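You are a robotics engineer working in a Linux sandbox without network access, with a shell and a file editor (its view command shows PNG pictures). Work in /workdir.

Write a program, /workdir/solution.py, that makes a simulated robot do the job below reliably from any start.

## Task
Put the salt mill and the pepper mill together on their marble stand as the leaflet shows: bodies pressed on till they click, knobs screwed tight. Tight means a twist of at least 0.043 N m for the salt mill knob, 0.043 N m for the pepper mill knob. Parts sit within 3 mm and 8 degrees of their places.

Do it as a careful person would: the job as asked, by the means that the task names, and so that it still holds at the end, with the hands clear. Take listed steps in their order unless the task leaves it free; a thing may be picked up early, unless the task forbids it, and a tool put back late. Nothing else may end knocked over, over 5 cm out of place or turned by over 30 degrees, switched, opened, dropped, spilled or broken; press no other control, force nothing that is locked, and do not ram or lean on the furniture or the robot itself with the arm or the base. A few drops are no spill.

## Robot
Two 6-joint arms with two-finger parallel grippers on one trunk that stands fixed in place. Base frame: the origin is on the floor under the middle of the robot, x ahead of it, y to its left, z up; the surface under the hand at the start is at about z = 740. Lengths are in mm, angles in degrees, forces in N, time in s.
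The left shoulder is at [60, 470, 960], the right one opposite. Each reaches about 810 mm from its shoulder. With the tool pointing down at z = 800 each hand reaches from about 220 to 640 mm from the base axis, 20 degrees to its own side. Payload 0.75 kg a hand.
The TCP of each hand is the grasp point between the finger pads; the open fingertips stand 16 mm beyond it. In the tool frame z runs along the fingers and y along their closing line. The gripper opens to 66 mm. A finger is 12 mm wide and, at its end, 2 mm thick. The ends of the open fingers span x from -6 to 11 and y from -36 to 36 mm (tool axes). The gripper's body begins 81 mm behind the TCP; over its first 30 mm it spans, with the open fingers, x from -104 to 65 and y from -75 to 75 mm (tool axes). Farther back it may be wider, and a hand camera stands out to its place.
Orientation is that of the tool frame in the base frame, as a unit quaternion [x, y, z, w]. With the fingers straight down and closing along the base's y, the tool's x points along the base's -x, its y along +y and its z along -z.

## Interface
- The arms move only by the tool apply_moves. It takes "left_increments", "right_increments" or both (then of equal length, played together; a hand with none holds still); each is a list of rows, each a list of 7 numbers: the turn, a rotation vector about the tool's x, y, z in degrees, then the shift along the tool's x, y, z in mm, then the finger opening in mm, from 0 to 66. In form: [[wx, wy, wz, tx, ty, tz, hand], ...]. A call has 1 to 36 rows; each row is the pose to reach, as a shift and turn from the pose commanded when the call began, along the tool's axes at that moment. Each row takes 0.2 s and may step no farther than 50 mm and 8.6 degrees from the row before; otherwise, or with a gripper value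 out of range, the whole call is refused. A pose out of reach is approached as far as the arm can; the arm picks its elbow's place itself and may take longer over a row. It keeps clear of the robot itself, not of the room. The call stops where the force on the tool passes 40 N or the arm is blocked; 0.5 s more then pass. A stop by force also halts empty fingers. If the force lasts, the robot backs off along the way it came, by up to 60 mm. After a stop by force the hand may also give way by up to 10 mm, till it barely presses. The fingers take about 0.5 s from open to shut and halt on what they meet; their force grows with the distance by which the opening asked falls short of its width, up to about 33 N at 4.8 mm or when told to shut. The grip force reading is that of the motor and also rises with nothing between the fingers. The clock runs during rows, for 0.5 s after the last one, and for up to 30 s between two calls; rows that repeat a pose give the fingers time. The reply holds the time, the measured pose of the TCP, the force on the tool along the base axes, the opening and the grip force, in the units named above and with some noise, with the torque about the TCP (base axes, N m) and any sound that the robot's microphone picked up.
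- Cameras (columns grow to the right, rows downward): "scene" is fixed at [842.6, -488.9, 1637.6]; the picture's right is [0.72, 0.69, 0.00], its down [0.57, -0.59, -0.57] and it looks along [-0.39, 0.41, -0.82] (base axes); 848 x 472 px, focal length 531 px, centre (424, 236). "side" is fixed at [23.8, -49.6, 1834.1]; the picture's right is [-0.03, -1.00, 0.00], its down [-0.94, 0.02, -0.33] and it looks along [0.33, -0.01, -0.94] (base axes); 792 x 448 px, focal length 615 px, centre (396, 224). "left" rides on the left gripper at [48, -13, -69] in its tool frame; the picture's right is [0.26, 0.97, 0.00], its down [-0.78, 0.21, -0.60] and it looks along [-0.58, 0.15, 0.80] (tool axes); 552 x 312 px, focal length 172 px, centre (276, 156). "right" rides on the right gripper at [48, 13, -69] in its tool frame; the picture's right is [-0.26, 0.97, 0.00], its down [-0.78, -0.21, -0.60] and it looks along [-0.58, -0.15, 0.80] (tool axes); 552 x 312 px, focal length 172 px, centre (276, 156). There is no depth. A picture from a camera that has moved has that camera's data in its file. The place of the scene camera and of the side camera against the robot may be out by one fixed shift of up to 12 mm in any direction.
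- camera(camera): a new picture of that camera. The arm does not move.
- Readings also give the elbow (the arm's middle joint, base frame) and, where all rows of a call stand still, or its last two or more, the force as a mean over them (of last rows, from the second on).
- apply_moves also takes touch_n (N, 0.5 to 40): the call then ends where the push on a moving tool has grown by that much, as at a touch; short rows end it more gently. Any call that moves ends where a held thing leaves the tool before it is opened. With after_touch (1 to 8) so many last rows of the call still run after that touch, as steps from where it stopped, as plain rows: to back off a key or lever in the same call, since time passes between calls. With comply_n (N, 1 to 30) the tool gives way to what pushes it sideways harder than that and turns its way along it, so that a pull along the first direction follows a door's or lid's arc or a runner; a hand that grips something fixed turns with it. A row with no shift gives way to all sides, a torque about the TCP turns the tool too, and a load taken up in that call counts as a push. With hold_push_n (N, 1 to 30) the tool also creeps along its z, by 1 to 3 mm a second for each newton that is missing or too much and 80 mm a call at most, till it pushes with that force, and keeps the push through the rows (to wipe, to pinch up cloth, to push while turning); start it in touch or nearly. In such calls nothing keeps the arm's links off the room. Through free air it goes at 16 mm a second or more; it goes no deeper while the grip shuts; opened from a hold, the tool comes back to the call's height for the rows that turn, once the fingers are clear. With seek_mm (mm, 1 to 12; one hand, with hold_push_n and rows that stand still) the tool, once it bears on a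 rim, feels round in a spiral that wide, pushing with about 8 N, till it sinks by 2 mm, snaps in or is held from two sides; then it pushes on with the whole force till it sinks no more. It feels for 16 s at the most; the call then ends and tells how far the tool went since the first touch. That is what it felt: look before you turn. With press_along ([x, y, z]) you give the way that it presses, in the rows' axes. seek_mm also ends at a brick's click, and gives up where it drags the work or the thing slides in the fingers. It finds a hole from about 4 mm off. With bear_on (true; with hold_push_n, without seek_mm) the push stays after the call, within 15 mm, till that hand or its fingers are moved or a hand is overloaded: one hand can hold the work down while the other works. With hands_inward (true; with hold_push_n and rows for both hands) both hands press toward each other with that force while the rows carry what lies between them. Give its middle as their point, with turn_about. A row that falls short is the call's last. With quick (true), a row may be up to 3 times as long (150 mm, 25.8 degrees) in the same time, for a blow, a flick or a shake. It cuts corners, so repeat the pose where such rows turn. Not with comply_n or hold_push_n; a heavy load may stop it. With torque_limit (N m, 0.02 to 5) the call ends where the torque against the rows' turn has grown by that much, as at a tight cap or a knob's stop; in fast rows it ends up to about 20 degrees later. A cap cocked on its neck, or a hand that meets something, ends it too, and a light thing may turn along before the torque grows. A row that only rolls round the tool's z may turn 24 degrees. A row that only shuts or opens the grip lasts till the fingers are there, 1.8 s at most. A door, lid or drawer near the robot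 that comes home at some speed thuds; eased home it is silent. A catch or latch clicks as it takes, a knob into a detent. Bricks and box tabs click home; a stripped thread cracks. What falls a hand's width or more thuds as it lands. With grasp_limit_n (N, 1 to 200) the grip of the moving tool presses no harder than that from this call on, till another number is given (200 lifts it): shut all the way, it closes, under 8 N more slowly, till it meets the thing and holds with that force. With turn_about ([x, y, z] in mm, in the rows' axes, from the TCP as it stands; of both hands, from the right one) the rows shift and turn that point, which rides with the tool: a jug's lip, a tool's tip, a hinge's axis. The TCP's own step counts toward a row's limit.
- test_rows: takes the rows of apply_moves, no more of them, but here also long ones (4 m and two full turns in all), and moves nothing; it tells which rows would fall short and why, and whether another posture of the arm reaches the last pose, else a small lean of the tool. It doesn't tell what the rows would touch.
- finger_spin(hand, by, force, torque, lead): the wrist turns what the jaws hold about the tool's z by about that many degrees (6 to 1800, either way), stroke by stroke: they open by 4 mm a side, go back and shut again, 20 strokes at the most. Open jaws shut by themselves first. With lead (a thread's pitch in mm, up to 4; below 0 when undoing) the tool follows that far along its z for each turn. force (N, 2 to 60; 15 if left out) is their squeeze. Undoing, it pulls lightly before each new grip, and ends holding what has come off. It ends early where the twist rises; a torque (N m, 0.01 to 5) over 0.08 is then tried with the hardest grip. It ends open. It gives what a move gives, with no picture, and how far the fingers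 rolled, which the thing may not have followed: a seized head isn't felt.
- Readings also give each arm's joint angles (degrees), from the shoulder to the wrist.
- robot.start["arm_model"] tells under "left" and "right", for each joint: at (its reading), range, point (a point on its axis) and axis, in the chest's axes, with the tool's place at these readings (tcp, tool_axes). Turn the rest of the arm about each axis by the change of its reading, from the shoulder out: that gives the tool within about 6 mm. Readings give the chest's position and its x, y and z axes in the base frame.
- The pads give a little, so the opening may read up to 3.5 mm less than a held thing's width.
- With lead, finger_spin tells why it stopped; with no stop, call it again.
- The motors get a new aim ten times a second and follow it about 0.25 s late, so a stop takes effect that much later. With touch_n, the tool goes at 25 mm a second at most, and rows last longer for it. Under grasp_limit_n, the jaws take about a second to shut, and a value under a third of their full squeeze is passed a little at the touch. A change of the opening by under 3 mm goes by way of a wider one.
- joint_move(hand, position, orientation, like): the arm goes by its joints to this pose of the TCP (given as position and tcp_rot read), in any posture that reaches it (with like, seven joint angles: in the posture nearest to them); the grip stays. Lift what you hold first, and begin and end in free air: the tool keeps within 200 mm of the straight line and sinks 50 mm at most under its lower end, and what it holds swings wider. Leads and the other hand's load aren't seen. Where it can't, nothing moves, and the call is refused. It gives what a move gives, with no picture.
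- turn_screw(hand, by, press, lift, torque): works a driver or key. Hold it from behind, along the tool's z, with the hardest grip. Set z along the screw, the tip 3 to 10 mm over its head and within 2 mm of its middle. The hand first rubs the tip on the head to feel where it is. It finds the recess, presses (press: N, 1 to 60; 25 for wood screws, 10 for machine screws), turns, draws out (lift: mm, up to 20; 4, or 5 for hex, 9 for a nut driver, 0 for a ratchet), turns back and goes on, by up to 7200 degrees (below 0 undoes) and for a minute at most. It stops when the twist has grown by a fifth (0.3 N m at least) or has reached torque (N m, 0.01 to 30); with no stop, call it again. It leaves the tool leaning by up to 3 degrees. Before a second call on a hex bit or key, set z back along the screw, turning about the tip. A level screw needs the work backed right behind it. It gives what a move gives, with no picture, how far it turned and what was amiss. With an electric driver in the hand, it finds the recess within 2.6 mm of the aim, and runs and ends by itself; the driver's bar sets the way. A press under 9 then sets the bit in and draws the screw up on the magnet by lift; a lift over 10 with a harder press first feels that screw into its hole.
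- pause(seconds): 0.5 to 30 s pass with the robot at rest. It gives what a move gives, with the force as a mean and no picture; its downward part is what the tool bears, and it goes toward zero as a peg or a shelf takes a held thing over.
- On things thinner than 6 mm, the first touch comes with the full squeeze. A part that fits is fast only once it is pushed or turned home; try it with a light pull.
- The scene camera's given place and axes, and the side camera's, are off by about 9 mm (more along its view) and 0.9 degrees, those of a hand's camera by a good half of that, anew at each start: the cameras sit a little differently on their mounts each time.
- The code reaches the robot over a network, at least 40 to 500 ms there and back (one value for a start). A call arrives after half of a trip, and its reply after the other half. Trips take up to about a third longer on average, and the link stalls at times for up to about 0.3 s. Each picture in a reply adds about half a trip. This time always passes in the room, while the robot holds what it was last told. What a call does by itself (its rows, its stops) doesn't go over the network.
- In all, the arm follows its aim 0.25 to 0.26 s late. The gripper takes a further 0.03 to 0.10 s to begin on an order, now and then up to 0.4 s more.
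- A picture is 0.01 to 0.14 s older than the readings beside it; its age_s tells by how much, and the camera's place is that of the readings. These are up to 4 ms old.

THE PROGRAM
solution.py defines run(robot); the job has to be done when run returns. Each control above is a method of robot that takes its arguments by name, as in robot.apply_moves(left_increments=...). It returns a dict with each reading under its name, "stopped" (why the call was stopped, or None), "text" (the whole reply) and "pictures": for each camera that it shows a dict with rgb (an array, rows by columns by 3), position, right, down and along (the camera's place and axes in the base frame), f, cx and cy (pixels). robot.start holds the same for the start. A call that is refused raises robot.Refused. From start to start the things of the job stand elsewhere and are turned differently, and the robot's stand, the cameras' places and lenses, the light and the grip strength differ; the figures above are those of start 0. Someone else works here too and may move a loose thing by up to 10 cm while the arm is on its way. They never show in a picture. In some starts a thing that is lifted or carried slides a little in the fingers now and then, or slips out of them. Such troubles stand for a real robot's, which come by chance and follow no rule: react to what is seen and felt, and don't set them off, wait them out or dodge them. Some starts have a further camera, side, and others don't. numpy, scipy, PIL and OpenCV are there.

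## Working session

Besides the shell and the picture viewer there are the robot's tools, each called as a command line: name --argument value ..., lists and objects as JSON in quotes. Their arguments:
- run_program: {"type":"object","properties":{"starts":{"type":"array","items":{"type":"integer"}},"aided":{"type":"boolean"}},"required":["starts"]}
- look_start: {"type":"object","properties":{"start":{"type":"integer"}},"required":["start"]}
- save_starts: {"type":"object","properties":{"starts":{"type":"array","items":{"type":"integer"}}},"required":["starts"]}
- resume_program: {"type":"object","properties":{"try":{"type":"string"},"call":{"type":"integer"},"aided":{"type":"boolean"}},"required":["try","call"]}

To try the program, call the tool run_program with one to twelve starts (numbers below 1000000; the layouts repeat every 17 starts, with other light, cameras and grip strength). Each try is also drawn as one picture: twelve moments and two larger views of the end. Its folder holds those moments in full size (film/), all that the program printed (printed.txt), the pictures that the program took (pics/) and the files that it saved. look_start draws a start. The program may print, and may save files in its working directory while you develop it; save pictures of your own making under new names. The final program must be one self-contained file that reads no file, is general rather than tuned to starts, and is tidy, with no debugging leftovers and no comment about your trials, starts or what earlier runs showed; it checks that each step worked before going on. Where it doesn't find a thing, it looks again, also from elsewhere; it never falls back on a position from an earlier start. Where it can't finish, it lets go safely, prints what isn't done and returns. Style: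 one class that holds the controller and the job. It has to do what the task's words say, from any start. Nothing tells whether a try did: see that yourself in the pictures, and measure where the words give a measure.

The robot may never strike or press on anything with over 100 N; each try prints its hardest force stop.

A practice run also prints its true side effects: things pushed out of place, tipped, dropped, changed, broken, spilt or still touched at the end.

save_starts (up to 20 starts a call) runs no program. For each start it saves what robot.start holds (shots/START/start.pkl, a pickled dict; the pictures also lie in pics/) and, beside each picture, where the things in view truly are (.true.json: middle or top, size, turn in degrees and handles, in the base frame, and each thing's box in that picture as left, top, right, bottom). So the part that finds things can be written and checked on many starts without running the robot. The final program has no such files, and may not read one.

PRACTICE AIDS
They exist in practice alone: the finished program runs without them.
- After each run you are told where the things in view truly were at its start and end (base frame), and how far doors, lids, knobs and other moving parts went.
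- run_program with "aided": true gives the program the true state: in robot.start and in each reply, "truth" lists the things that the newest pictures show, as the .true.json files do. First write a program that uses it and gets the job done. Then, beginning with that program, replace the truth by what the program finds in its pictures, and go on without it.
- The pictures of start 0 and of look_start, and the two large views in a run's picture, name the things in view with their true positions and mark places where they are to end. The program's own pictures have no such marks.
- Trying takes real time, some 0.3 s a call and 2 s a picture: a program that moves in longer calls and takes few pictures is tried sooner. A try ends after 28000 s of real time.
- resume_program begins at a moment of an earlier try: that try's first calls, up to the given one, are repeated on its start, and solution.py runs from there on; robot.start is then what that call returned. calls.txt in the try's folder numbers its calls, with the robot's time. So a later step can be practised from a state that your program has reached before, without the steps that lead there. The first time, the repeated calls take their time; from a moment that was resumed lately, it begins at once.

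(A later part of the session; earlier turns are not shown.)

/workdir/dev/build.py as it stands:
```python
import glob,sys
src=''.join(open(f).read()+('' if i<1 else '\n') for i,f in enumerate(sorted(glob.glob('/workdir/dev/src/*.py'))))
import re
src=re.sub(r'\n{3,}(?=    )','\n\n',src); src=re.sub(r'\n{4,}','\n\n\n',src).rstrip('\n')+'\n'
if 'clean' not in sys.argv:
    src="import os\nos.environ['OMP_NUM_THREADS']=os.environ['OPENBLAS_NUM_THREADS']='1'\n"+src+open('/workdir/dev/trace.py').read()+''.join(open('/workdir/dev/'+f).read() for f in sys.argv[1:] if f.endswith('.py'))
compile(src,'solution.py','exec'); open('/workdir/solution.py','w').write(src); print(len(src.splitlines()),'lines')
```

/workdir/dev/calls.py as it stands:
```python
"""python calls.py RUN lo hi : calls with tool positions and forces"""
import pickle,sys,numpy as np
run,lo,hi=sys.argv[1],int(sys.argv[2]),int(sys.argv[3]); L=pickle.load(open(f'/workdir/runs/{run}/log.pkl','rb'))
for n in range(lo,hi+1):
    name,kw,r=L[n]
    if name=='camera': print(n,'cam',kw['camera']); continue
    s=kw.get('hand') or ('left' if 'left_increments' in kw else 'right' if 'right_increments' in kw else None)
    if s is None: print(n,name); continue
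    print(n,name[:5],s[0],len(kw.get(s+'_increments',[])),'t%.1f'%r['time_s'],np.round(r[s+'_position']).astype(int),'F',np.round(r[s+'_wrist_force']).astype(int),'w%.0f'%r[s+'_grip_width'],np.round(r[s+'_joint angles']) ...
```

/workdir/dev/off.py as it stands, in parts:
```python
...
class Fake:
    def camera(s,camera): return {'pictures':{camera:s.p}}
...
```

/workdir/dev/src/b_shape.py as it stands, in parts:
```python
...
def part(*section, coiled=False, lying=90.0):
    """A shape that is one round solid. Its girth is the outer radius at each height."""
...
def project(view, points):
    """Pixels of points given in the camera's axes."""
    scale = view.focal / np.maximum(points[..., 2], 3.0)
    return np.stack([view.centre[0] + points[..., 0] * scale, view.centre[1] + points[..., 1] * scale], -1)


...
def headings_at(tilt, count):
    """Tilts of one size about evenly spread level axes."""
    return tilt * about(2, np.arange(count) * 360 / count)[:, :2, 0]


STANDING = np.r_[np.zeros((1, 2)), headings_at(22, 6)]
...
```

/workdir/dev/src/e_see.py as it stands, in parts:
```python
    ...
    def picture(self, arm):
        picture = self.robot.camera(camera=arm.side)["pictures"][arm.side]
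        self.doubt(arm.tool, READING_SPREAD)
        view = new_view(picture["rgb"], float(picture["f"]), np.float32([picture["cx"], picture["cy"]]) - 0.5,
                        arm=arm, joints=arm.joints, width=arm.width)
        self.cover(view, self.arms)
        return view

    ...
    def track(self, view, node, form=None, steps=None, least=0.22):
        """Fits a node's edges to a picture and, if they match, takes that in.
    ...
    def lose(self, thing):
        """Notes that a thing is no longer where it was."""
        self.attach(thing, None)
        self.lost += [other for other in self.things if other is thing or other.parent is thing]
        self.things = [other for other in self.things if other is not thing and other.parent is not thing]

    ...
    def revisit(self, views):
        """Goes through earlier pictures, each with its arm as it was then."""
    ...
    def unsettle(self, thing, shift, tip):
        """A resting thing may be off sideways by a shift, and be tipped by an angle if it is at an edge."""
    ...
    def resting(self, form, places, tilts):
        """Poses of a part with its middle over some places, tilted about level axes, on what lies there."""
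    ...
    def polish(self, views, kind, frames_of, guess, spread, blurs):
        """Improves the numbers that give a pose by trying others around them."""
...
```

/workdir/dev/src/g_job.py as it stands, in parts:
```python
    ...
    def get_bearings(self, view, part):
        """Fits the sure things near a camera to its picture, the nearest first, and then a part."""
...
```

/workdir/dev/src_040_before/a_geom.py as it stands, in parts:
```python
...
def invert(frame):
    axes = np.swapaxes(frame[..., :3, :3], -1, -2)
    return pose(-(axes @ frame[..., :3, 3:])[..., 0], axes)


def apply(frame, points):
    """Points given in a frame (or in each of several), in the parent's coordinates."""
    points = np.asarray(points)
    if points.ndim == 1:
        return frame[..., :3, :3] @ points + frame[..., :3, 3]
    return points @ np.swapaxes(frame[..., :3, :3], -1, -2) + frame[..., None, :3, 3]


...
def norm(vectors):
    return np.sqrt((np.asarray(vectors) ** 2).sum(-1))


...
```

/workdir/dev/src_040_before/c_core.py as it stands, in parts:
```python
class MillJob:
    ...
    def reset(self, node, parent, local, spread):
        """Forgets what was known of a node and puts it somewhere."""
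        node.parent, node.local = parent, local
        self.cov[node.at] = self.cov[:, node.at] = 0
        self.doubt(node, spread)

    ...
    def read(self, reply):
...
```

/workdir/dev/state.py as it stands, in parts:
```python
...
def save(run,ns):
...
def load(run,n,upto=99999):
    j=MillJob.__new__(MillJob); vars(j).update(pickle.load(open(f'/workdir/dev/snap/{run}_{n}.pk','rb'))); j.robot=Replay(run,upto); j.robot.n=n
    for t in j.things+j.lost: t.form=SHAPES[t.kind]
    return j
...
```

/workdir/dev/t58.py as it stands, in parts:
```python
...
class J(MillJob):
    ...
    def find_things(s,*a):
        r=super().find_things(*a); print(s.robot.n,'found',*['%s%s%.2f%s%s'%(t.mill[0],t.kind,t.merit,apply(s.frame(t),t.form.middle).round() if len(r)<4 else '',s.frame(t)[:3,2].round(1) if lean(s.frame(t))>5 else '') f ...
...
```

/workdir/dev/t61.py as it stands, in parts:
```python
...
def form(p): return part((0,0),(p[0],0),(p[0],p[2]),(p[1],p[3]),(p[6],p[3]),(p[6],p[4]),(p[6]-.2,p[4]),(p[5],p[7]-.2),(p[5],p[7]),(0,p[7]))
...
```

```bash
cd /workdir/dev; cat src/f_plan.py; cat t58.py
```

```text
    # ------------------------------------------------------------ planning

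    def other(self, arm):
        return self.arms[arm is self.arms[0]]

    def skin(self, arm, joints, opening, load=None):
        """Points on the hand and its load, then along the forearm, and the room that each needs."""
        points, room = hand_skin(2 * round(opening / 2))
        if load:
            points = np.r_[points, apply(load.local, load.form.skin)]
            room = np.r_[room, np.zeros(len(load.form.skin))]
        links = chain(arm.side, joints + arm.offsets)
        shares = np.linspace(0, 1, 11)[:, None]
        forearm = links.wrist[:, None] + shares * (links.elbow - links.wrist)[:, None]
        points = np.concatenate([apply(links.tool @ arm.tool.local, points), forearm], 1)
        return apply(arm.parent.local, points), np.r_[room, np.full(len(shares), LINK_RADIUS)]

    def gap_to_arm(self, points, room, arm, postures, opening=None):
        """How near some sets of points come to an arm in any of some postures."""
        theirs, needed = self.skin(arm, np.array(postures), opening or arm.width, arm.held)
        gaps = np.full(points.shape[:2], 99.0)
        for part, radius in ((needed < LINK_RADIUS, 5), (needed == LINK_RADIUS, LINK_RADIUS)):
            cloud = theirs[:, part].reshape(-1, 3)
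            near = ((points > cloud.min(0) - 130) & (points < cloud.max(0) + 130)).all(2)
            distance = cKDTree(cloud).query(points[near], distance_upper_bound=radius + 80)[0]
            gaps[near] = np.minimum(gaps[near], distance - radius)
        return (gaps - room).min(1)

    def gaps(self, arm, joints, opening, load=None, ignore=(), others=None):
        """How near the arm comes, in each posture, to the table, the robot and each thing."""
        points, room = self.skin(arm, joints, opening, load)
        other = self.other(arm)
        trunk = np.maximum(points[..., 0] - 180, points[..., 2] - 845)
        pedestal = np.maximum(norm(points[..., :2] - SHOULDERS[arm.side][:2]) - 100, points[..., 2] - 1010)
        gaps = [(points[..., 2] - self.floor - room).min(1),
                (np.minimum(trunk, pedestal) - room)[:, room < LINK_RADIUS].min(1),
                self.gap_to_arm(points, room, other, [other.joints] if others is None else others)]
        low = points[..., 2] - room < ABOVE_ALL + 110
        index, near, needed = np.nonzero(low)[0], points[low], np.broadcast_to(room, low.shape)[low]
        for thing in self.things:
            if not any(thing is skipped for skipped in (arm.held, *ignore)):
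                corners = apply(self.frame(thing), thing.form.bounds)
                close = np.ones(len(near), bool)
                for axis in range(3):
                    close &= np.abs(near[:, axis] - corners[:, axis].mean()) < np.ptp(corners[:, axis]) / 2 + 30 + needed
                gaps.append(np.full(len(joints), 99.0))
                np.minimum.at(gaps[-1], index[close], self.clearance_from(thing, near[close]) - needed[close])
        return np.minimum(np.stack(gaps, 1), 30)

    def rate(self, arm, paths, bends, opening, wanted=8.0, **options):
        """The joints along each of some paths of the tool, and what each path costs in strain and risk."""
        joints, strains = self.joints_for(arm, paths, bends[:, None])
        cost = strains.max(1)
        cost[np.abs(np.diff(joints, axis=1)).max((1, 2), initial=0) > 50] = np.inf
        for step in range(paths.shape[1]):
            able = np.flatnonzero(np.isfinite(cost))
            if len(able):
                gaps = self.gaps(arm, joints[able, step], opening, **options)
                risk = (np.maximum(1 - gaps / wanted, 0) ** 2).sum(1)
                cost[able] += np.where(gaps.min(1) > wanted / 2 - 4.5, 4 * risk / paths.shape[1] ** 0.5, np.inf)
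        return joints, cost

    def routes(self, arm, goal):
        """Ways to a posture, as lists of postures: the direct one, raised ones, and then random ones."""
        start, lift = arm.joints, np.array([0, -1, 0, 0, 0, 0])
        yield [goal]
        for height in (6, 12, 20, 30):
            yield [(start + goal) / 2 + 1.5 * height * lift, goal]
            yield [start + height * lift, goal]
            yield [goal + height * lift, goal]
            yield [start + height * lift, goal + height * lift, goal]
        for _ in range(40):
            ends = np.array([start, goal]) + self.random.uniform(5, 50, (2, 1)) * [0, -1, 0.6, 0, 0, 0]
            yield [*(ends + self.random.normal(0, [10, 0, 12, 10, 12, 10], (2, 6))), goal]

    def travel(self, arm, goal):
        """Goes to a posture by a way that keeps clear of everything."""
        best = (-np.inf, None)
        ends = self.gaps(arm, np.array([arm.joints, goal]), arm.opening, arm.held).min(1)
        for stops in self.routes(arm, goal):
            stops = np.clip(stops, JOINT_LOW + 3, JOINT_HIGH - 3)
            stops[:-1, 4] = np.copysign(np.maximum(np.abs(stops[:-1, 4]), 15), stops[:-1, 4])
            corners = np.r_[[arm.joints], stops]
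            path = np.concatenate([swept(start, end) for start, end in zip(corners, corners[1:])])
            places = chain(arm.side, path).tool[:, :3, 3]
            needed = (ends[:, None] + 0.3 * norm(places - places[[0, -1], None])).min(0).clip(max=28)
            spare = (self.gaps(arm, path, arm.opening, arm.held).min(1) - needed).min()
            if spare > best[0]:
                best = (spare, stops)
            if spare > -3:
                break
        if best[0] < -18:
            raise RuntimeError(f"the {arm.side} arm has no free way")
        for joints in best[1]:
            self.swing(arm, joints)
        self.call(arm, "pause", seconds=0.6)

    def lift_for(self, frame):
        """How far to raise a part that lies at a pose, so that it comes free."""
        on_mill = any(shaft.fitted and norm((self.frame(shaft) - frame)[:2, 3]) < 12 for shaft in self.all_of("shaft"))
        return max(60, (STAND_TOP + ROD_TIP + HOVER - frame[2, 3]) * on_mill)

    def rate_picks(self, arm, tools, bends, opening, lift, ignore=()):
        """Rates tool poses for taking a part; the first posture of each is at the standoff."""
        paths = [backed(tools, way) for way in (STANDOFF, STANDOFF / 2, 15, 0)] + [shifted(tools, UP * lift)]
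        joints, cost = self.rate(arm, np.stack(paths, 1), bends, opening, ignore=ignore)
        return joints, cost + 8 * tools[:, 2, 1] ** 2

    def pick_cost(self, part, frame):
        """The cost of the easiest way to take up a part."""
        heading, tilt, bend = grid(np.arange(0, 360, 15), np.r_[GRASP_TILTS, ALL_TILTS], (1, -1))
        tools = backed(squared(frame) @ grasps(hold_height(part, frame), heading, tilt), 4 * (lean(frame) > 45))
        best = np.inf
        for (opening, aside, enough), arm in itertools.product(ways_to_straddle(part.kind), self.arms):
            if best >= enough:
                costs = self.rate_picks(arm, tools @ pose(aside), bend, opening, self.lift_for(frame))[1]
                best = min(best, costs.min())
        return best

    def plan_puts(self, arm, part, holds, goal, rise):
        """Rates the ways to lower a part, held in some ways, from a height onto a goal."""
        spin, which, bend = grid(np.arange(0, 360, 10), np.arange(len(holds)), (1, -1))
        tools = squared(goal) @ pose(axes=about(2, spin)) @ holds[which]
        paths = [shifted(tools, UP * height) for height in np.linspace(rise, 0, int(rise / 40) + 2)]
        joints, cost = self.rate(arm, np.stack(paths + retreat_from(tools), 1), bend, opening_for(part.kind),
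                                 ignore=[part])
        return Record(which=which, joints=joints, cost=cost + 8 * tools[:, 2, 1] ** 2)

    def plan_transfer(self, part, frame, goal, rise, tilts=GRASP_TILTS, endwise=False):
        """The best grasp with which one arm can take a part from a pose to a goal, and its cost."""
        best, height = Record(cost=np.inf), hold_height(part, frame, endwise)
        pinches = np.array([apply(end, UP * height) for end in (frame, goal)])
        shallow = np.clip(10.5 - pinches[:, 2] + self.ground(pinches)[0], 0, 5).max()
        heading, tilt, bend = grid(np.arange(0, 360, 15), tilts, (1, -1))
        centred = backed(squared(frame) @ grasps(height, heading, tilt, endwise), shallow)
        ignore = [] if np.allclose(frame, self.frame(part)) else [part]
        for (opening, aside, enough), arm in itertools.product(ways_to_straddle(part.kind, endwise), self.arms):
            if best.cost < enough:
                break
            tools = centred @ pose(aside)
            joints, cost = self.rate_picks(arm, tools, bend, opening, self.lift_for(frame), ignore)
            total = cost + (np.minimum(np.abs(tilt - 25), np.abs(tilt + 25) + 15) / 30) ** 2
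            total += is_small(part) * 0.2 * np.clip(25 - tilt, 0, 50) * (goal[2, 3] > STAND_TOP + 20 and lean(goal) < 5)
            able = np.unique(tilt[total < min(total.min() + 12, best.cost)])
            if len(able):
                puts = self.plan_puts(arm, part, backed(grasps(height, 0, able, endwise), shallow), goal, rise)
                onward = dict(zip(able, (puts.cost[puts.which == which].min() for which in range(len(able)))))
                total += [1.5 * onward.get(angle, np.inf) for angle in tilt]
                i = total.argmin()
                if total[i] < best.cost:
                    best = Record(arm=arm, hold=invert(frame) @ tools[i], joints=joints[i, 0], opening=opening,
                                  endwise=endwise, cost=total[i], pick_cost=cost[i])
        return best

    def free_spots(self, part):
        """Places where a part can be set down, the handiest first."""
        spots = np.stack(grid(np.arange(300.0, 520, 20), np.arange(-400, 401, 20)), 1)
        height, margin = self.ground(spots)
        spots = np.c_[spots, height]
        room = np.min([self.clearance_from(thing, spots + 10 * UP) - 30 * (thing.kind == "stand")
                       for thing in self.things if thing is not part and thing.kind != "board"], 0)
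        merit = np.minimum(room, 90) - 0.1 * np.abs(spots[:, 1]) - 0.1 * np.abs(spots[:, 0] - 380)
        size = part.form.size if part.kind == "shaft" else part.form.radius
        merit[(room < size + 15) | (margin < size + 4)] = -np.inf
        while np.isfinite(merit.max()):
            spot = spots[merit.argmax()]
            merit[norm(spots - spot) < 70] = -np.inf
            yield spot

    def resting_places(self, part):
        """Poses in which a part can be let go: standing if it can stand, then lying or, if it would roll, tipped."""
        ways = [(STANDING[:1], 0), (headings_at(55, 4), 45) if REST_TILTS[part.kind] is STANDING else (headings_at(90, 4), 0)]
        for tilts, drop in ways[part.kind == "shaft":]:
            for spot in itertools.islice(self.free_spots(part), 8):
                yield from shifted(self.resting(part.form, np.tile(spot[:2], (len(tilts), 1)), tilts), UP * drop)

    def plan_relay(self, part):
        """A grasp that gets a part to a pose on a free spot from which it can go on to its mill.

        The part is stood up if that can be done; else it is laid down so that it is easier to get at.
        A small one that lies too close to something is taken by its ends.
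        """
        frame, best = self.frame(part), Record(cost=np.inf)
        endwise = not np.isfinite(self.pick_cost(part, frame))
        if endwise and (part.form.size > 20 or lean(frame) < 45):
            return best
        for stop in self.resting_places(part):
            if best.cost < 20 or np.isfinite(best.cost) and lean(stop) > lean(best.stop) + 30:
                break
            tilts = (-90, 90) if endwise else ALL_TILTS if lean(stop) > 30 else GRASP_TILTS
            plan = self.plan_transfer(part, frame, stop, HOVER, tilts, endwise)
            if plan.cost < best.cost:
                plan.stop, plan.cost = stop, plan.cost + self.plan_transfer(part, stop, *self.destination(part)).cost
                best = min(best, plan, key=lambda option: option.cost)
        return best

    def plan_view(self, arm, point, distance, slant, shunned, others=None):
        """A posture that gives a clear sight of a point, at about a slant from the vertical and not along some lines."""
        heading, tilt, bend = grid(np.arange(0, 360, 15), np.arange(-75, 76, 15), (1, -1))
        tools = backed(pose(point, pointing(heading, tilt)), distance)
        joints, cost = self.rate(arm, tools[:, None], bend, 66, 25.0, others=others)
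        eyes = apply(tools, arm.camera.local[:3, 3])
        sights = unit(eyes - point)
        rays = point + sights[:, None] * np.arange(36, distance + 50, 8)[:, None]
        other = self.other(arm)
        hidden = [self.gap_to_arm(rays, 0, other, [other.joints] if others is None else others)]
        hidden += [self.clearance_from(thing, rays).min(1) for thing in self.things
                   if thing.form.box is None and thing.kind != "shaft" and norm((self.frame(thing)[:3, 3] - point)[:2]) > 30]
        cost += np.clip(12 - np.min(hidden, 0), 0, 15) / 3 + ((np.arccos(sights[:, 2]) / RAD - slant) / 22) ** 2
        cost += np.maximum(32 - joints[:, 0, 2], 0) / 3 + sum(4 * (sights @ unit(line)) ** 4 for line in shunned)
        for shaft in self.all_of("shaft"):
            line = (self.frame(shaft)[:3, 3] - point)[:2]
            cost += 4 * (unit(sights[:, :2]) @ unit(line)) ** 32 * (shaft.fitted and 30 < norm(line) < 130)
        return joints[cost.argmin(), 0] if np.isfinite(cost.min()) else None

    def rate_holds(self, arm, top, kind):
        """Rates grasps all round a mill's top or knob, given in the top's axes, in the order that tightens."""
        spec = SCREWING[kind]
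        tilt, bend, heading = grid(spec.tilts, (1, -1), spec.sense * STROKE_STEP * np.arange(360 / STROKE_STEP))
        holds = grasps(spec.height, heading, tilt)
        paths = np.stack([backed(self.frame(top) @ holds, way) for way in (70, 35, 0)], 1)
        joints, cost = self.rate(arm, paths, bend, spec.opening, others=[self.parked(self.other(arm))])
        return Record(arm=arm, kind=kind, holds=holds, joints=joints, cost=cost + spec.flat * (90 - np.abs(tilt)))

    def plan_screwing(self, top):
        """How one hand holds a mill's top or knob still, and through which grasps the other turns the other part."""
        best, ring = Record(cost=np.inf), round(360 / STROKE_STEP)
        for arm in self.arms:
            hands = [self.rate_holds(arm, top, "top"), self.rate_holds(self.other(arm), top, "knob")]
            for still, moving in (hands, hands[::-1]):
                able, first = np.flatnonzero(np.isfinite(moving.cost)), np.arange(len(moving.cost))[:, None]
                points, room = self.skin(moving.arm, moving.joints[able, -1], SCREWING[moving.kind].opening)
                choice = still.cost + 6 * (still.kind == "knob")
                for _ in range(10):
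                    i, cost = choice.argmin(), moving.cost.copy()
                    if choice[i] >= best.cost or not len(able):
                        break
                    gaps = self.gap_to_arm(points, room, still.arm, [still.joints[i, -1]], PARTS[still.kind].width)
                    cost[able] += np.where(gaps > 3, np.maximum(1 - gaps / 15, 0) ** 2, np.inf)
                    for steps in range(2, 17):
                        runs = first - first % ring + (first + np.arange(steps + 1)) % ring
                        total = choice[i] + cost[runs].max(1) + 50 / steps
                        total[np.abs(np.diff(moving.joints[runs, -1], axis=1)).max((1, 2)) > 25] = np.inf
                        if total.min() < best.cost:
                            run = runs[total.argmin()]
                            best = Record(cost=total.min(), stroke=moving.holds[run])
                            best.still, best.moving = (
                                Record(arm=hand.arm, kind=hand.kind, hold=hand.holds[k], joints=hand.joints[k, 0])
                                for hand, k in ((still, i), (moving, run[0])))
                    choice[norm(turn_of(still.holds[:, :3, :3] @ still.holds[i, :3, :3].T)) < 19] = np.inf
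        if not np.isfinite(best.cost):
            raise RuntimeError("the hands cannot reach top and knob together")
        return best

    def parked(self, arm):
        """The posture in which an arm is out of the way."""
        return self.joints_for(arm, pose(SHOULDERS[arm.side] + [210, 0, 80], pointing(0, 0)), 1)[0]
from replay import *
class J(MillJob):
    def find_way_round(s,views,part):
        z=s.frame(part)[:3,2]; M=np.zeros(2); rows=[]
        for view in s.revisit(views):
            d=norm(view.camera[:3,3]-apply(s.frame(part),part.form.middle)); m=[]
            for way in range(2): m.append(s.track(view,part,least=np.inf) or 0); s.turn_round(part)
            M+=np.array(m)*d**-3
            if max(m): rows.append((d,*m))
        print('   way',part.mill,part.kind,z.round(1),'ratio %.2f'%(M[1]/M[0]),' '.join('%.0f:%.2f/%.2f'%r for r in sorted(rows)[:5]))
        super().find_way_round(views,part)
    def find_things(s,*a):
        r=super().find_things(*a); print(s.robot.n,'found',*['%s%s%.2f%s%s'%(t.mill[0],t.kind,t.merit,apply(s.frame(t),t.form.middle).round() if len(r)<4 else '',s.frame(t)[:3,2].round(1) if lean(s.frame(t))>5 else '') for t in r],s.missing(),flush=True); return r
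if __name__=='__main__':
    run=sys.argv[1]
    if len(sys.argv)>3:
        import state; j=state.load(run,sys.argv[2],int(sys.argv[3])); j.__class__=J; j.robot.n=int(sys.argv[2][:-1])
        try: j.search()
        except Halt: pass
    else: replay(run,int(sys.argv[2]),J)
```

```bash
cd /workdir/dev; cat src/c_core.py; sed -n 1,110p src/a_geom.py
```

```text
class MillJob:
    """Controller and job."""

    def __init__(self, robot):
        self.robot = robot
        self.nodes, self.things, self.lost, self.misses, self.given_up = [], [], [], [], []
        self.last_sound, self.mill_in_work, self.has_fallen, self.alarms = {}, None, False, []
        self.floor = ABOVE_ALL
        self.cov = np.zeros((0, 0))
        self.random = np.random.default_rng(0)
        self.arms = [self.new_arm(side, robot.start) for side in SHOULDERS]
        self.read(robot.start)

    # ------------------------------------------------------------ the filter

    def new_node(self, kind, parent, local, spread, **more):
        """Adds a frame whose place in its parent is known as well as the spread says."""
        size = len(self.cov)
        self.cov = np.pad(self.cov, (0, 6))
        self.cov[size:, size:] = np.diag(np.square(spread))
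        node = Record(kind=kind, parent=parent, local=local, at=slice(size, size + 6), **more)
        self.nodes.append(node)
        return node

    def new_arm(self, side, reply):
        base = self.new_node("base", None, np.eye(4), np.zeros(6))
        self.doubt(base, BASE_SPREAD, pose(SHOULDERS[side]))
        arm = self.new_node("arm", base, None, JOINT_SPREAD, side=side, offsets=np.zeros(6), held=None,
                            play=np.zeros((2, 6)), lag_doubt=np.zeros((2, 6)), way=np.zeros(6), way_out=[],
                            span=66, opening=66.0)
        read = self.read_pose(side, reply)
        arm.joints = solve(side, read, np.sign(reply[side + "_joint angles"][5]))[0]
        arm.aim = arm.joints.copy()
        arm.tool = self.new_node("tool", arm, np.eye(4), FLEX_SPREAD)
        arm.camera = self.new_node("camera", arm.tool, invert(read) @ camera_pose(reply["pictures"][side]), MOUNT_SPREAD)
        return arm

    def frame(self, node):
        """The best guess of a node's true pose."""
        return np.eye(4) if node is None else self.frame(node.parent) @ node.local

    def slope(self, node):
        """How a node's pose, in its own axes, depends on the filter's state."""
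        if node is None:
            return np.zeros((6, len(self.cov)))
        out = carry_over(node.local) @ self.slope(node.parent)
        if node.kind == "arm":
            rates = jacobian(node.side, node.joints + node.offsets, node.local[:3, 3])
            out[:, node.at] = np.kron(np.eye(2), node.local[:3, :3].T) @ rates
        else:
            out[:, node.at] += np.eye(6)
        return out

    def relation(self, node, other):
        """A node's pose as seen from another, and how it depends on the state."""
        local = invert(self.frame(other)) @ self.frame(node)
        return local, self.slope(node) - carry_over(local) @ self.slope(other)

    def absorb(self, slope, information, pull):
        """Takes in a measurement, given in information form."""
        spread = self.cov @ slope.T
        gain = spread @ np.linalg.inv(np.eye(len(slope)) + information @ slope @ spread)
        step = gain @ pull
        self.cov -= gain @ information @ spread.T
        self.cov = (self.cov + self.cov.T) / 2
        for node in self.nodes:
            if node.kind == "arm":
                node.offsets = node.offsets + step[node.at]
                node.local = chain(node.side, node.joints + node.offsets).tool
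            else:
                node.local = node.local @ twist(step[node.at])

    def attach(self, node, parent):
        """From now on the node moves with another parent."""
        node.local, slope = self.relation(node, parent)
        node.parent = parent
        self.cov[node.at] = slope @ self.cov
        self.cov[:, node.at] = self.cov @ slope.T

    def reset(self, node, parent, local, spread):
        """Forgets what was known of a node and puts it somewhere."""
        node.parent, node.local = parent, local
        self.cov[node.at] = self.cov[:, node.at] = 0
        self.doubt(node, spread)

    def turn_round(self, part):
        """Takes the other end of a part for its top."""
        flip = pose(UP * part.form.height, about(0, 180))
        part.local = part.local @ flip
        self.cov[part.at] = carry_over(flip) @ self.cov[part.at]
        self.cov[:, part.at] = self.cov[:, part.at] @ carry_over(flip).T

    def doubt(self, node, spread, pivot=np.eye(4)):
        """A node may have moved by this much, along and about the axes of a pivot given in its own frame."""
        spans = carry_over(invert(pivot)) * spread
        self.cov[node.at, node.at] += spans @ spans.T

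    def jostle(self, mill, spread):
        """What stands of a mill may have shifted sideways as a whole."""
        spans = np.zeros((len(self.cov), 2))
        for part in self.things:
            if part.fitted and part.mill == mill:
                spans[part.at][:3] = spread * part.local[:2, :3].T
        self.cov += spans @ spans.T

    def take_in(self, node, other, point, place, spread):
        """Takes in that a point on a node's axis lies at a place in another's frame, as nearly as the spread says."""
        local, slope = self.relation(node, other)
        rows = local[:3, :3] @ carry_over(pose(UP * point))[:3] @ slope
        information = np.diag(1 / np.square(spread))
        self.absorb(rows, information, information @ (place - apply(local, UP * point)))

    # ------------------------------------------------------------ readings

    @staticmethod
    def read_pose(side, reply):
        return pose(reply[side + "_position"], Rotation.from_quat(reply[side + "_tcp_rot"]).as_matrix())

    def read(self, reply):
        for arm in self.arms:
            side = arm.side
            bend = np.copysign(1, reply[side + "_joint angles"][5])
            self.read_joints(arm, solve(side, self.read_pose(side, reply), bend)[0])
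            arm.width = reply[side + "_grip_width"]
            arm.force = np.array(reply[side + "_wrist_force"])
            arm.moment = np.array(reply[side + "_moment"])
        return reply

    def read_joints(self, arm, joints):
        """Takes a new reading; what the arm's flex was known to be fades as the posture changes."""
        keep = np.exp(-norm((joints - arm.joints) / FLEX_RANGE))
        arm.joints, arm.local = joints, chain(arm.side, joints + arm.offsets).tool
        arm.tool.local = twist(keep * twist_of(arm.tool.local))
        self.cov[arm.tool.at] *= keep
        self.cov[:, arm.tool.at] *= keep
        self.doubt(arm.tool, FLEX_SPREAD * np.sqrt(1 - keep ** 2))

"""Assembles a salt mill and a pepper mill on their marble stand.

Lengths are in mm, angles in degrees, poses are 4 x 4 matrices in the base frame.

The hand cameras find the parts by their outlines. One Kalman filter holds the errors of the arms,
of the cameras and of every thing, so that each picture calibrates the robot and places the parts.
"""
import contextlib
import functools
import itertools
import math
import re
from types import SimpleNamespace as Record

import cv2
import numpy as np
from scipy.optimize import LinearConstraint, milp
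from scipy.spatial import cKDTree
from scipy.spatial.transform import Rotation

RAD = np.pi / 180
UP = np.array([0.0, 0.0, 1.0])


# ---------------------------------------------------------------- poses

def turn(vector):
    """Rotation matrix of a rotation vector."""
    return Rotation.from_rotvec(np.asarray(vector, float) * RAD).as_matrix()


def turn_of(matrix):
    """Rotation vector of a rotation matrix."""
    return Rotation.from_matrix(matrix).as_rotvec() / RAD


def about(axis, angle):
    """Rotation matrices about the coordinate axis 0, 1 or 2."""
    angle = np.asarray(angle, float) * RAD
    i, j = (axis + 1) % 3, (axis + 2) % 3
    out = np.zeros(angle.shape + (3, 3))
    out[..., axis, axis] = 1
    out[..., i, i] = out[..., j, j] = np.cos(angle)
    out[..., j, i] = np.sin(angle)
    out[..., i, j] = -out[..., j, i]
    return out


def pose(place=(0, 0, 0), axes=np.eye(3)):
    place = np.asarray(place, float)
    out = np.zeros(np.broadcast_shapes(place.shape[:-1], axes.shape[:-2]) + (4, 4))
    out[..., :3, :3], out[..., :3, 3], out[..., 3, 3] = axes, place, 1
    return out


def invert(frame):
    axes = np.swapaxes(frame[..., :3, :3], -1, -2)
    return pose(-(axes @ frame[..., :3, 3:])[..., 0], axes)


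def apply(frame, points):
    """Points given in a frame (or in each of several), in the parent's coordinates."""
    points = np.asarray(points)
    if points.ndim == 1:
        return frame[..., :3, :3] @ points + frame[..., :3, 3]
    return points @ np.swapaxes(frame[..., :3, :3], -1, -2) + frame[..., None, :3, 3]


def shifted(frame, shift):
    """A pose moved along the base axes."""
    return pose(shift) @ frame


def twist(step):
    """The pose of a small step: three shifts and three turns."""
    return pose(step[..., :3], turn(step[..., 3:]))


def twist_of(frame):
    return np.r_[frame[:3, 3], turn_of(frame[:3, :3])]


def carry_over(frame):
    """Matrix that takes a small step of a parent to the step that a frame fixed in it makes."""
    back = frame[:3, :3].T
    out = np.zeros((6, 6))
    out[:3, :3] = out[3:, 3:] = back
    out[:3, 3:] = back @ np.cross(np.eye(3), frame[:3, 3]).T * RAD
    return out


def norm(vectors):
    return np.sqrt((np.asarray(vectors) ** 2).sum(-1))


def unit(vectors):
    return vectors / (norm(vectors)[..., None] + 1e-12)


def lean(frame):
    """Angle between the z of a pose and the vertical."""
    return np.arccos(np.clip(frame[..., 2, 2], -1, 1)) / RAD


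def upright(frame):
    """The smallest rotation that stands the z of a pose upright."""
    return turn(unit(np.cross(frame[:3, 2] + [1e-9, 0, 0], UP)) * lean(frame))


def pointing(heading, tilt):
```

```bash
cd /workdir/dev; cat src/d_move.py; sed -n 400,503p src/b_shape.py
```

```text
    # ------------------------------------------------------------ moving

    def joints_for(self, arm, tools, bend=None):
        """The joint readings at which the tool truly has these poses, and how awkward each posture is."""
        bend = np.sign(arm.joints[4] + arm.offsets[4]) if bend is None else bend
        joints, stretch = solve(arm.side, invert(arm.parent.local) @ tools @ invert(arm.tool.local), bend)
        return joints - arm.offsets, strain(joints - arm.offsets, stretch)

    def aims_for(self, arm, path):
        """The commands that make the joints follow a path, in spite of their sag and friction."""
        aims, aim, last = [], arm.aim, arm.joints
        for joints in path:
            rising, falling = joint_lag(arm.side, joints) + arm.play
            moves = np.abs(joints - last) > 0.01
            aim = np.where(moves, joints - np.where(joints > last, rising, falling), aim)
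            arm.way = np.where(moves, np.sign(joints - last), arm.way)
            last = np.where(moves, joints, last)
            aims.append(aim)
        return aims

    def learn_lag(self, arm, before, asked):
        """Corrects the joints' expected lag after a free move; the shoulder's only for the way that it was sent."""
        ways = arm.way * np.array([[1], [-1]]) > 0
        error = (ways * (arm.joints - arm.aim - joint_lag(arm.side, arm.joints) - arm.play)).sum(0)
        counts = ~IS_SHOULDER | ways & (np.abs(asked - before) > 0.04)
        arm.lag_doubt += (LAG_SPREAD ** 2 - arm.lag_doubt) * min(0.04 + norm(asked - before) / 60, 1)
        doubt = np.maximum(arm.lag_doubt, 0.3 * (error ** 2 - 3 * LANDING_SPREAD ** 2))
        gain = counts * doubt / (doubt + LANDING_SPREAD ** 2)
        arm.play = np.clip(arm.play + gain * error, -PLAY_LIMIT, PLAY_LIMIT)
        arm.lag_doubt *= 1 - gain

    def call(self, arm, name, **arguments):
        """Moves an arm and notes what is heard; fails if the arm is stopped or loses what it holds."""
        reply = self.read(getattr(self.robot, name)(**arguments))
        for sound in re.findall("snap|pop", str(reply.get("heard"))):
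            self.last_sound[self.mill_in_work] = sound
        self.has_fallen |= "thud" in str(reply.get("heard"))
        if reply["stopped"]:
            arm.aim = arm.joints.copy()
        for hand in self.arms:
            if hand.held and hand.width < 0.8 * PARTS[hand.held.kind].width - 1.5:
                part, hand.held = hand.held, None
                self.lose(part)
                raise RuntimeError(f"the {part.kind} slipped out of the fingers")
        if reply["stopped"]:
            raise RuntimeError(reply["stopped"])

    def command(self, arm, aims, pace=20.0, **options):
        """Sends joint commands as rows that step no farther than the pace."""
        steps, last = [], arm.aim
        for aim in aims:
            ends = chain(arm.side, np.array([last, aim])).tool
            way = twist_of(invert(ends[0]) @ ends[1])
            count = int(max(norm(way[:3]) / pace, norm(way[3:]) / 8.2, np.abs(aim - last).max() / 12)) + 1
            steps += [last + (aim - last) * (i + 1) / count for i in range(count)]
            last = aim
        for first in range(0, len(steps), 36):
            some = np.array(steps[first:first + 36])
            ways = invert(chain(arm.side, arm.aim).tool) @ chain(arm.side, some).tool
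            rows = np.c_[turn_of(ways[:, :3, :3]), ways[:, :3, 3], np.full(len(some), arm.opening)]
            arm.aim = some[-1]
            self.call(arm, "apply_moves", **{arm.side + "_increments": rows.tolist()}, **options)

    def glide(self, arm, *goals, pace=20.0, free=True):
        """Takes the tool through some poses in straight lines."""
        frames, last = [], self.frame(arm.tool)
        for goal in goals:
            way, angle = goal[:3, 3] - last[:3, 3], turn_of(goal[:3, :3] @ last[:3, :3].T)
            count = int(max(norm(way) / (0.9 * pace), norm(angle) / 7.6)) + 1
            shares = np.arange(1, count + 1)[:, None] / count
            frames += list(pose(last[:3, 3] + shares * way, turn(shares * angle) @ last[:3, :3]))
            last = goal
        path = np.r_[[arm.joints], self.joints_for(arm, np.array(frames))[0]]
        if np.abs(np.diff(path, axis=0)).max() > 45:
            raise RuntimeError("the wrist cannot follow a straight line here")
        self.command(arm, self.aims_for(arm, path[1:]), pace)
        if free:
            self.learn_lag(arm, path[max(len(path) - 4, 0)], path[-1])

    def nudge(self, arm, frame, goal, scales, free=True):
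        """Brings a frame that rides with the tool to a near goal. The shoulder turns back only if it has to.

        The scales are the errors that count alike: sideways, in height, in lean and in spin.
        """
        weights = 1 / np.repeat(scales, [2, 1, 2, 1])
        wanted = weights * np.r_[goal[:3, 3] - frame[:3, 3], turn_of(goal[:3, :3] @ frame[:3, :3].T)]
        rates = weights[:, None] * jacobian(arm.side, arm.joints + arm.offsets, frame[:3, 3])
        full, spared = (np.linalg.solve(used.T @ used + 0.03 * np.eye(6), wanted @ used)
                        for used in (rates, rates * ~IS_SHOULDER))
        step = spared if full[1] * arm.way[1] < 0 and norm(rates @ (full - spared)) < 1.2 else full
        before = arm.joints
        self.command(arm, self.aims_for(arm, [before + step]), 8.0)
        if free:
            self.learn_lag(arm, before, before + step)

    def swing(self, arm, joints, splits=2):
        """Goes through free air to another posture, each joint turning evenly.

        A way that the robot refuses is split, and in the end gone row by row.
        Where the joints' friction reads as a force, the first stretch is gone slowly.
        """
        before, rest, load = arm.joints, arm.aim, arm.held
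        arm.aim = self.aims_for(arm, [joints])[0]
        tool = chain(arm.side, arm.aim).tool
        like = np.insert((arm.aim - JOINT_ZERO) * JOINT_SIGN[arm.side], 2, 0.0)
        try:
            self.call(arm, "joint_move", hand=arm.side, position=tool[:3, 3].tolist(), like=like.tolist(),
                      orientation=Rotation.from_matrix(tool[:3, :3]).as_quat().tolist())
            self.learn_lag(arm, before, joints)
        except self.robot.Refused:
            arm.aim = rest
            if splits:
                halfway = before + np.outer([0.5, 0.35, 0.65], joints - before)
                self.swing(arm, halfway[np.minimum(np.abs(halfway[:, 4]), 15).argmax()], splits - 1)
                self.swing(arm, joints, splits - 1)
            else:
                path = np.linspace(before, joints, int(np.abs(joints - before).max() / 3) + 2)
                self.command(arm, self.aims_for(arm, path[1:]))
        except RuntimeError:
            if not splits or arm.held is not load:
                raise
            share = min(8 / np.abs(joints - arm.joints).max(), 1)
            self.command(arm, self.aims_for(arm, [arm.joints + share * (joints - arm.joints)]), pace=6.0)
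            self.swing(arm, joints, splits - 1)

    def relax(self, arm):
        """Takes the push off an arm without moving it."""
        arm.way = np.zeros(6)
        self.command(arm, [arm.joints - (joint_lag(arm.side, arm.joints) + arm.play).mean(0)])

    def grip(self, arm, opening, force=None):
        """Sets the fingers, with the arm at rest."""
        if opening != arm.opening:
            arm.opening = float(opening)
            self.command(arm, [arm.aim], **({"grasp_limit_n": force} if force else {}))

    shared = information[:6, 6:] @ np.linalg.inv(information[6:, 6:] + np.eye(4))
    return information[:6, :6] - shared @ information[6:, :6], pull[:6] - shared @ pull[6:]


def headings_at(tilt, count):
    """Tilts of one size about evenly spread level axes."""
    return tilt * about(2, np.arange(count) * 360 / count)[:, :2, 0]


STANDING = np.r_[np.zeros((1, 2)), headings_at(22, 6)]
REST_TILTS = {"foot": STANDING, "top": STANDING, "bush": STANDING, "shaft": headings_at(90, 36),
              "body": np.r_[STANDING, headings_at(90, 18)], "knob": np.r_[STANDING, headings_at(90, 8)],
              "ring": np.r_[STANDING, headings_at(90, 12)[:6]], "spring": np.r_[STANDING[:1], headings_at(90, 12)[:6]]}
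ONE_WAY_UP = ("foot", "body", "bush", "top", "knob")
TUMBLED = np.r_[headings_at(180, 1), headings_at(140, 8), headings_at(90, 8)]
# Radius and height of a circle on each part; its brightness and yellowness against the table, for each mill.
TONES = {"foot": ((23, 12), (0.08, -0.02), (-1.03, -0.04)), "shaft": ((7, 15), (-0.1, 0.05), (-0.9, 0.03)),
         "ring": ((15, 18), (0.1, -0.03), (-0.73, -0.02)), "spring": ((3, 11), (-0.47, 0.02), (-0.47, 0.02)),
         "body": ((12, 50), (-0.15, 0.06), (-1.05, 0.07)), "bush": ((12, 16), (-0.32, -0.04), (-0.32, -0.04)),
         "top": ((18, 26), (0.14, -0.01), (-1.03, 0.06)), "knob": ((5, 13), (-0.22, 0.0), (-0.57, 0.35))}
AREA = np.array([[236, 740], [-630, 630]])


# The leaflet's steps. Each part is gripped at "hold" above its bottom, where it is "width" across. The other heights
# are those of its bottom above the stand: it ends at "rest", give or take "play", the fingers let it go at "release",
# and the free hand looks at "watch". On its way down it passes "gates": a height, what it meets there, and how far off
# it may be.
ROD_TIP = 157
PARTS = {
    "foot": Record(hold=13, width=53.1, rest=0, play=2.5, release=2.8, watch=10, gates=[(5, "stand", 1)]),
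    "shaft": Record(hold=80, width=5.0, rest=2, play=4.5, release=2, watch=20, gates=[(9.5, "foot", 0.9)]),
    "ring": Record(hold=11, width=32.9, rest=10, play=4, release=27, watch=30, gates=[(ROD_TIP, "shaft", 4)]),
    "spring": Record(hold=16, width=12.2, rest=23, play=5, release=34, watch=157, gates=[(ROD_TIP, "shaft", 1.6)]),
    "body": Record(hold=88, width=49.9, rest=12, play=4, release=12, watch=30,
                   gates=[(ROD_TIP, "shaft", 5), (21.5, "foot", 1)]),
    "bush": Record(hold=14, width=36.7, rest=105, play=4, release=108.5, watch=140,
                   gates=[(ROD_TIP, "shaft", 1.2), (112, "body", 1.3)]),
    "top": Record(hold=18, width=50.6, rest=113, play=4, release=113, watch=145, gates=[(ROD_TIP, "shaft", 1.1)]),
    "knob": Record(hold=11, width=16.0, rest=152, play=4, release=152, watch=157, gates=[(ROD_TIP, "shaft", 0.9)]),
}
PINCH = pose([3, 0, 9])
GRASP_TILTS = np.array([-55, -45, -35, -25, -10, 0, 15, 25, 30, 35, 40, 45, 50, 55, 65, 75])
ALL_TILTS = np.array([-150, -135, -120, -105, -90, -60, 60, 90, 105, 120, 135, 150])
# How top and knob are gripped to screw them together; heights are above the top's bottom.
SCREWING = {"top": Record(height=17, tilts=(-90, -80, -70, 60, 70, 80, 90), flat=0.07, sense=1, opening=62, force=20),
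            "knob": Record(height=46, tilts=np.arange(-75, 76, 7.5), flat=0, sense=-1, opening=28, force=15)}
STROKE_STEP, THREAD_TURNS, AWKWARD = 7.5, 8, 25
# A thing is taken to be there from one match of its edges on, and to be gone below another.
PRESENT, GONE = 0.17, 0.08
SIZE_SPREAD = 2.0
STANDOFF, HOVER, LINK_RADIUS, ABOVE_ALL = 90, 30, 48, 930
# Places from which the left hand overlooks its side of the table: x, y, heading and tilt.
OUTLOOKS = np.array([(270, 440, 0, -20), (340, 470, 30, -15), (440, 450, -10, -15), (500, 400, -35, -5),
                     (490, 190, -15, 0), (420, 70, -45, 5), (300, 20, -60, -10), (290, 100, -40, -10),
                     (370, 160, 15, -10), (260, 200, -5, -25), (340, 300, -65, -15)])


def opening_for(kind):
    return min(66, max(round(PARTS[kind].width + 15), 32))


def ways_to_straddle(kind, endwise=False):
    """Openings of the fingers round a part, each with a shift of the tool and the cost from which on it is tried."""
    if endwise:
        return [(opening_for(kind), [aside, 0, 0], 0) for aside in (0, 3, -3)]
    narrow, wide = (min(PARTS[kind].width + room, 66) for room in (7, 13))
    aside = (wide - PARTS[kind].width) / 2 - 0.7
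    return [(opening_for(kind), [0, 0, 0], 0), (narrow, [0, 0, 0], 9), (wide, [0, aside, 0], 14), (wide, [0, -aside, 0], 14)]


def is_small(part):
    return part.kind in ("spring", "knob")


def hold_height(part, frame, endwise=False):
    """Where on its axis a part is pinched; one that stands on its head is not pinched at the very ground."""
    if endwise:
        return part.form.height / 2
    return min(PARTS[part.kind].hold, part.form.height - 11 * (lean(frame) > 135))


def viewing_distance(part):
    return 75 if part.form.size < 20 else 110


def grasps(height, heading, tilt, endwise=False):
    """Tool poses, in a round part's axes, that pinch it across at a height, or from end to end."""
    return pose(UP * height, pointing(heading, tilt) @ about(2, 90 * endwise)) @ invert(PINCH)


def backed(tool, distance):
    """A tool pose drawn back along the fingers."""
    return tool @ pose(-UP * distance)


def retreat_from(tool):
    """The poses by which open fingers leave a part that they have put down."""
    return [shifted(backed(tool, way), UP * 4) for way in (30, 70)]


def squared(frame):
    """The pose of a round part, turned about its axis so that its y is level."""
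    return frame @ pose(axes=about(2, np.arctan2(frame[2, 1], frame[2, 0]) / RAD * (lean(frame) > 4)))
```

```bash
cd /workdir/dev; cat > t63.py <<'EOF'
"""attitude test: python t63.py RUN SNAP lo hi kind"""
from t58 import *
import state, time
run,sn,lo,hi,kind=sys.argv[1:6]; j=state.load(run,sn); j.__class__=J; r=j.robot; V=[]
for t in list(j.things):
    if t.kind==kind and not t.fitted and t.handled: j.lose(t)
for n in range(int(lo),int(hi)+1):
    name,kw,rep=r.L[n]
    if name!='camera': j.read(rep)
    else: r.n=n-1; V.append(j.picture(j.arms[kw['camera']=='right']))
new=j.find_things(V); part=[t for t in new if t.kind==kind][0]
mid=apply(j.frame(part),part.form.middle)
V.sort(key=lambda v:norm(v.camera[:3,3]-mid))
print([round(norm(v.camera[:3,3]-mid)) for v in V])
for v in j.revisit(V[:4]): j.get_bearings(v,part)
mid=apply(j.frame(part),part.form.middle); print(mid)
tilts=np.r_[STANDING[:1],headings_at(180,1),headings_at(90,12)]
t0=time.time()
for tilt,frame in zip(tilts,j.resting(part.form,np.tile(mid[:2],(len(tilts),1)),tilts)):
    def frames_of(tries): return j.resting(part.form,tries[:,:2],tries[:,2:])
    near=V[:2]
    for v in near: v.free=np.ones_like(v.free); v.clues={}
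    fit=j.polish(near,kind,frames_of,np.r_[mid[:2],tilt],np.array([3,3,10*(norm(tilt)>0),10*(norm(tilt)>0)]),(1,1,1,0,0,0))
    j.reset(part,None,fit.frame,np.zeros(6)); j.unsettle(part,1,3)
    m=[j.track(v,part,least=np.inf) or 0 for v in j.revisit(V[:4])]
    print(tilt.round(),'%.2f'%fit.match,apply(fit.frame,part.form.middle).round(1),fit.frame[:3,2].round(2),np.round(m,2))
print(time.time()-t0)
EOF
export OMP_NUM_THREADS=1 OPENBLAS_NUM_THREADS=1; python build.py; (python t63.py 039_start108 1889s 1889 1947 knob > /tmp/a1.txt 2>&1 &  python t63.py 039_start116 998s 998 1020 top > /tmp/a2.txt 2>&1; wait); cat /tmp/a1.txt /tmp/a2.txt
```

```text
2449 lines
   way pepper knob [0. 0. 1.] ratio 0.88 150:0.23/0.21 150:0.24/0.17 310:0.28/0.29 334:0.34/0.43 356:0.39/0.42
1946 found pknob0.13[551. 123. 749.] []
[150, 151, 310, 335, 357, 404, 415, 415, 423, 428, 445, 445, 485]
[551.25 123.48 748.79]
[0. 0.] 0.34 [550.9 124.2 749.2] [0. 0. 1.] [0.25 0.25 0.26 0.35]
[180.   0.] 0.35 [548.4 124.8 749.3] [-0. -0. -1.] [0.21 0.24 0.3  0.43]
[90.  0.] 0.19 [548.2 122.8 748.1] [-0.32 -0.95  0.  ] [0.27 0.25 0.08 0.25]
[78. 45.] 0.33 [550.2 122.4 748.1] [ 0.7  -0.71  0.  ] [0.3  0.21 0.26 0.34]
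[45. 78.] 0.32 [551.1 122.5 748.1] [ 0.8 -0.6  0. ] [0.32 0.21 0.24 0.34]
[ 0. 90.] 0.23 [550.7 122.9 748.1] [0.99 0.14 0.  ] [0.26 0.16 0.17 0.14]
[-45.  78.] 0.30 [551.6 121.6 748.1] [0.74 0.67 0.  ] [0.35 0.33 0.23 0.26]
[-78.  45.] 0.30 [551.5 121.8 748.1] [0.74 0.67 0.  ] [0.36 0.34 0.23 0.27]
[-90.   0.] 0.29 [549.1 122.  748.1] [-0.32  0.95  0.  ] [0.3  0.19 0.16 0.17]
[-78. -45.] 0.30 [550.6 122.4 748.1] [-0.6  0.8  0. ] [0.23 0.22 0.14 0.33]
[-45. -78.] 0.29 [551.3 123.1 748.1] [-0.79  0.61  0.  ] [0.29 0.24 0.24 0.29]
[ -0. -90.] 0.29 [549.8 124.1 748.1] [-0.99  0.17  0.  ] [0.23 0.29 0.27 0.21]
[ 45. -78.] 0.20 [551.9 122.2 748.1] [-0.88 -0.48  0.  ] [0.28 0.16 0.21 0.41]
[ 78. -45.] 0.23 [550.6 120.4 748.1] [-0.62 -0.78  0.  ] [0.25 0.23 0.24 0.29]
2.3724186420440674
   way salt top [ 0. -0. -1.] ratio 0.92 182:0.47/0.47 182:0.49/0.43 306:0.42/0.35 314:0.46/0.42 354:0.51/0.42
1019 found stop0.31[512. 529. 756.][ 0.  0. -1.] []
[183, 183, 307, 315, 355]
[511.79 529.86 756.19]
[0. 0.] 0.51 [511.3 533.  757. ] [0. 0. 1.] [0.34 0.36 0.39 0.36]
[180.   0.] 0.70 [513.  529.5 757. ] [ 0. -0. -1.] [0.48 0.46 0.42 0.44]
[90.  0.] 0.47 [513.1 533.7 763.7] [-0.07 -0.69 -0.72] [0.28 0.16 0.14 0.19]
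[78. 45.] 0.23 [513.7 535.  765.6] [ 0.53 -0.85  0.  ] [0.2  0.11 0.41 0.18]
[45. 78.] 0.32 [510.1 541.  765.6] [ 0.96 -0.27  0.  ] [0.19 0.17 0.16 0.2 ]
[ 0. 90.] 0.34 [512.5 540.9 765.6] [ 1.   -0.03  0.  ] [0.27 0.17 0.12 0.2 ]
[-45.  78.] 0.35 [516.1 538.1 765.6] [0.93 0.37 0.  ] [0.42 0.16 0.21 0.2 ]
[-78.  45.] 0.22 [515.4 523.1 765.6] [0.78 0.62 0.  ] [0.21 0.23 0.16 0.2 ]
[-90.   0.] 0.29 [513.5 538.5 765.6] [0.09 1.   0.  ] [0.42 0.08 0.2  0.23]
[-78. -45.] 0.43 [515.  526.  763.9] [-0.38  0.61 -0.69] [0.17 0.24 0.25 0.24]
[-45. -78.] 0.30 [510.2 540.8 765.6] [-0.77  0.64  0.  ] [0.33 0.2  0.1  0.12]
[ -0. -90.] 0.19 [515.8 525.  765.6] [-0.98  0.19  0.  ] [0.28 0.21 0.34 0.38]
[ 45. -78.] 0.18 [513.7 539.6 765.6] [-0.95 -0.32  0.  ] [0.21 0.19 0.3  0.33]
[ 78. -45.] 0.40 [512.6 533.5 763.5] [-0.28 -0.61 -0.74] [0.25 0.16 0.11 0.24]
2.3569142818450928
```

```bash
cd /workdir/dev; cat >> t63.py <<'EOF'
from PIL import Image
tiles=[]
for v in j.revisit(V[:2]):
    p=project(v,apply(invert(j.frame(v.arm.camera)),mid)); x,y=np.round(p).astype(int); h=24 if kind=='knob' else 45
    c=np.pad(v.rgb,((h,h),(h,h),(0,0)))[y:y+2*h,x:x+2*h]; tiles.append(cv2.resize(c,(480,480),interpolation=cv2.INTER_CUBIC))
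    print((v.camera[:3,3]-mid).round(), p)
Image.fromarray(np.hstack(tiles)).save('/workdir/v/a.png')
EOF
export OMP_NUM_THREADS=1 OPENBLAS_NUM_THREADS=1; python t63.py 039_start108 1889s 1889 1947 knob | tail -2; python calls.py 039_start108 1925 1947 | cut -c1-200; ls /workdir; ls /workdir/*/039_start108 2>/dev/null | head
```

```text
[-78.  22. 126.] [284.17  99.53]
[-47. 101. 102.] [285.19  98.51]
1925 cam right
1926 joint r 0 t2151.8 [ 360  -48 1040] F [ 0 -1 -6] w66 [56 31  0 50 -4 95  2] [ 361  -51 1062]  
1927 joint r 0 t2152.8 [303 -22 962] F [-10 -18  -5] w66 [ 63  43   0  44  -3 104   2] [305 -22 970]  
1928 pause
1929 cam right
1930 joint r 0 t2155.1 [ 302  -25 1015] F [ 4  7 -1] w66 [ 63  37   0  43  -3 105   2] [ 303  -26 1035]  
1931 joint r 0 t2156.5 [ 296 -104  962] F [ 9 14  1] w66 [58 24  0 75 -1 91 16] [ 296 -104  976]  
1932 pause
1933 cam right
1934 joint r 0 t2158.8 [ 294 -106 1007] F [ 6 10  0] w66 [58 18  0 76 -1 91 16] [ 294 -107 1021]  
1935 joint r 0 t2160.1 [ 373 -166  960] F [2 1 4] w66 [42 22  0 80  5 86 55] [ 373 -165  962]  
1936 pause
1937 cam right
1938 joint r 0 t2162.4 [ 370 -167 1004] F [ 6  5 -2] w66 [42 16  0 80  5 85 55] [ 370 -167 1018]  
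1939 joint r 0 t2164.0 [ 268 -476 1040] F [7 0 3] w66 [  2 -28   0 121  -4  88   1] [ 266 -477 1042]  
1940 pause
1941 joint l 0 t2172.8 [532 129 817] F [-10   9   2] w66 [36 46  0 68 -3 52  5] [538 125 826]  
1942 pause
1943 cam left
1944 joint l 0 t2176.3 [541 156 809] F [15 -7 -6] w66 [ 26  43   0  78  33  44 -73] [547 154 831]  
1945 pause
1946 cam left
1947 joint l 0 t2180.0 [ 273  469 1038] F [ 7 -1  2] w66 [  1 -28   0 121  -1  86  -1] [ 272  470 1041]  
dev
leaf.py
pics
runs
shots
solution.py
start0
tab.py
v
calls.txt
film
film.png
log.pkl
pics
printed.txt
solution.py
trace.txt
tracks.pkl
```

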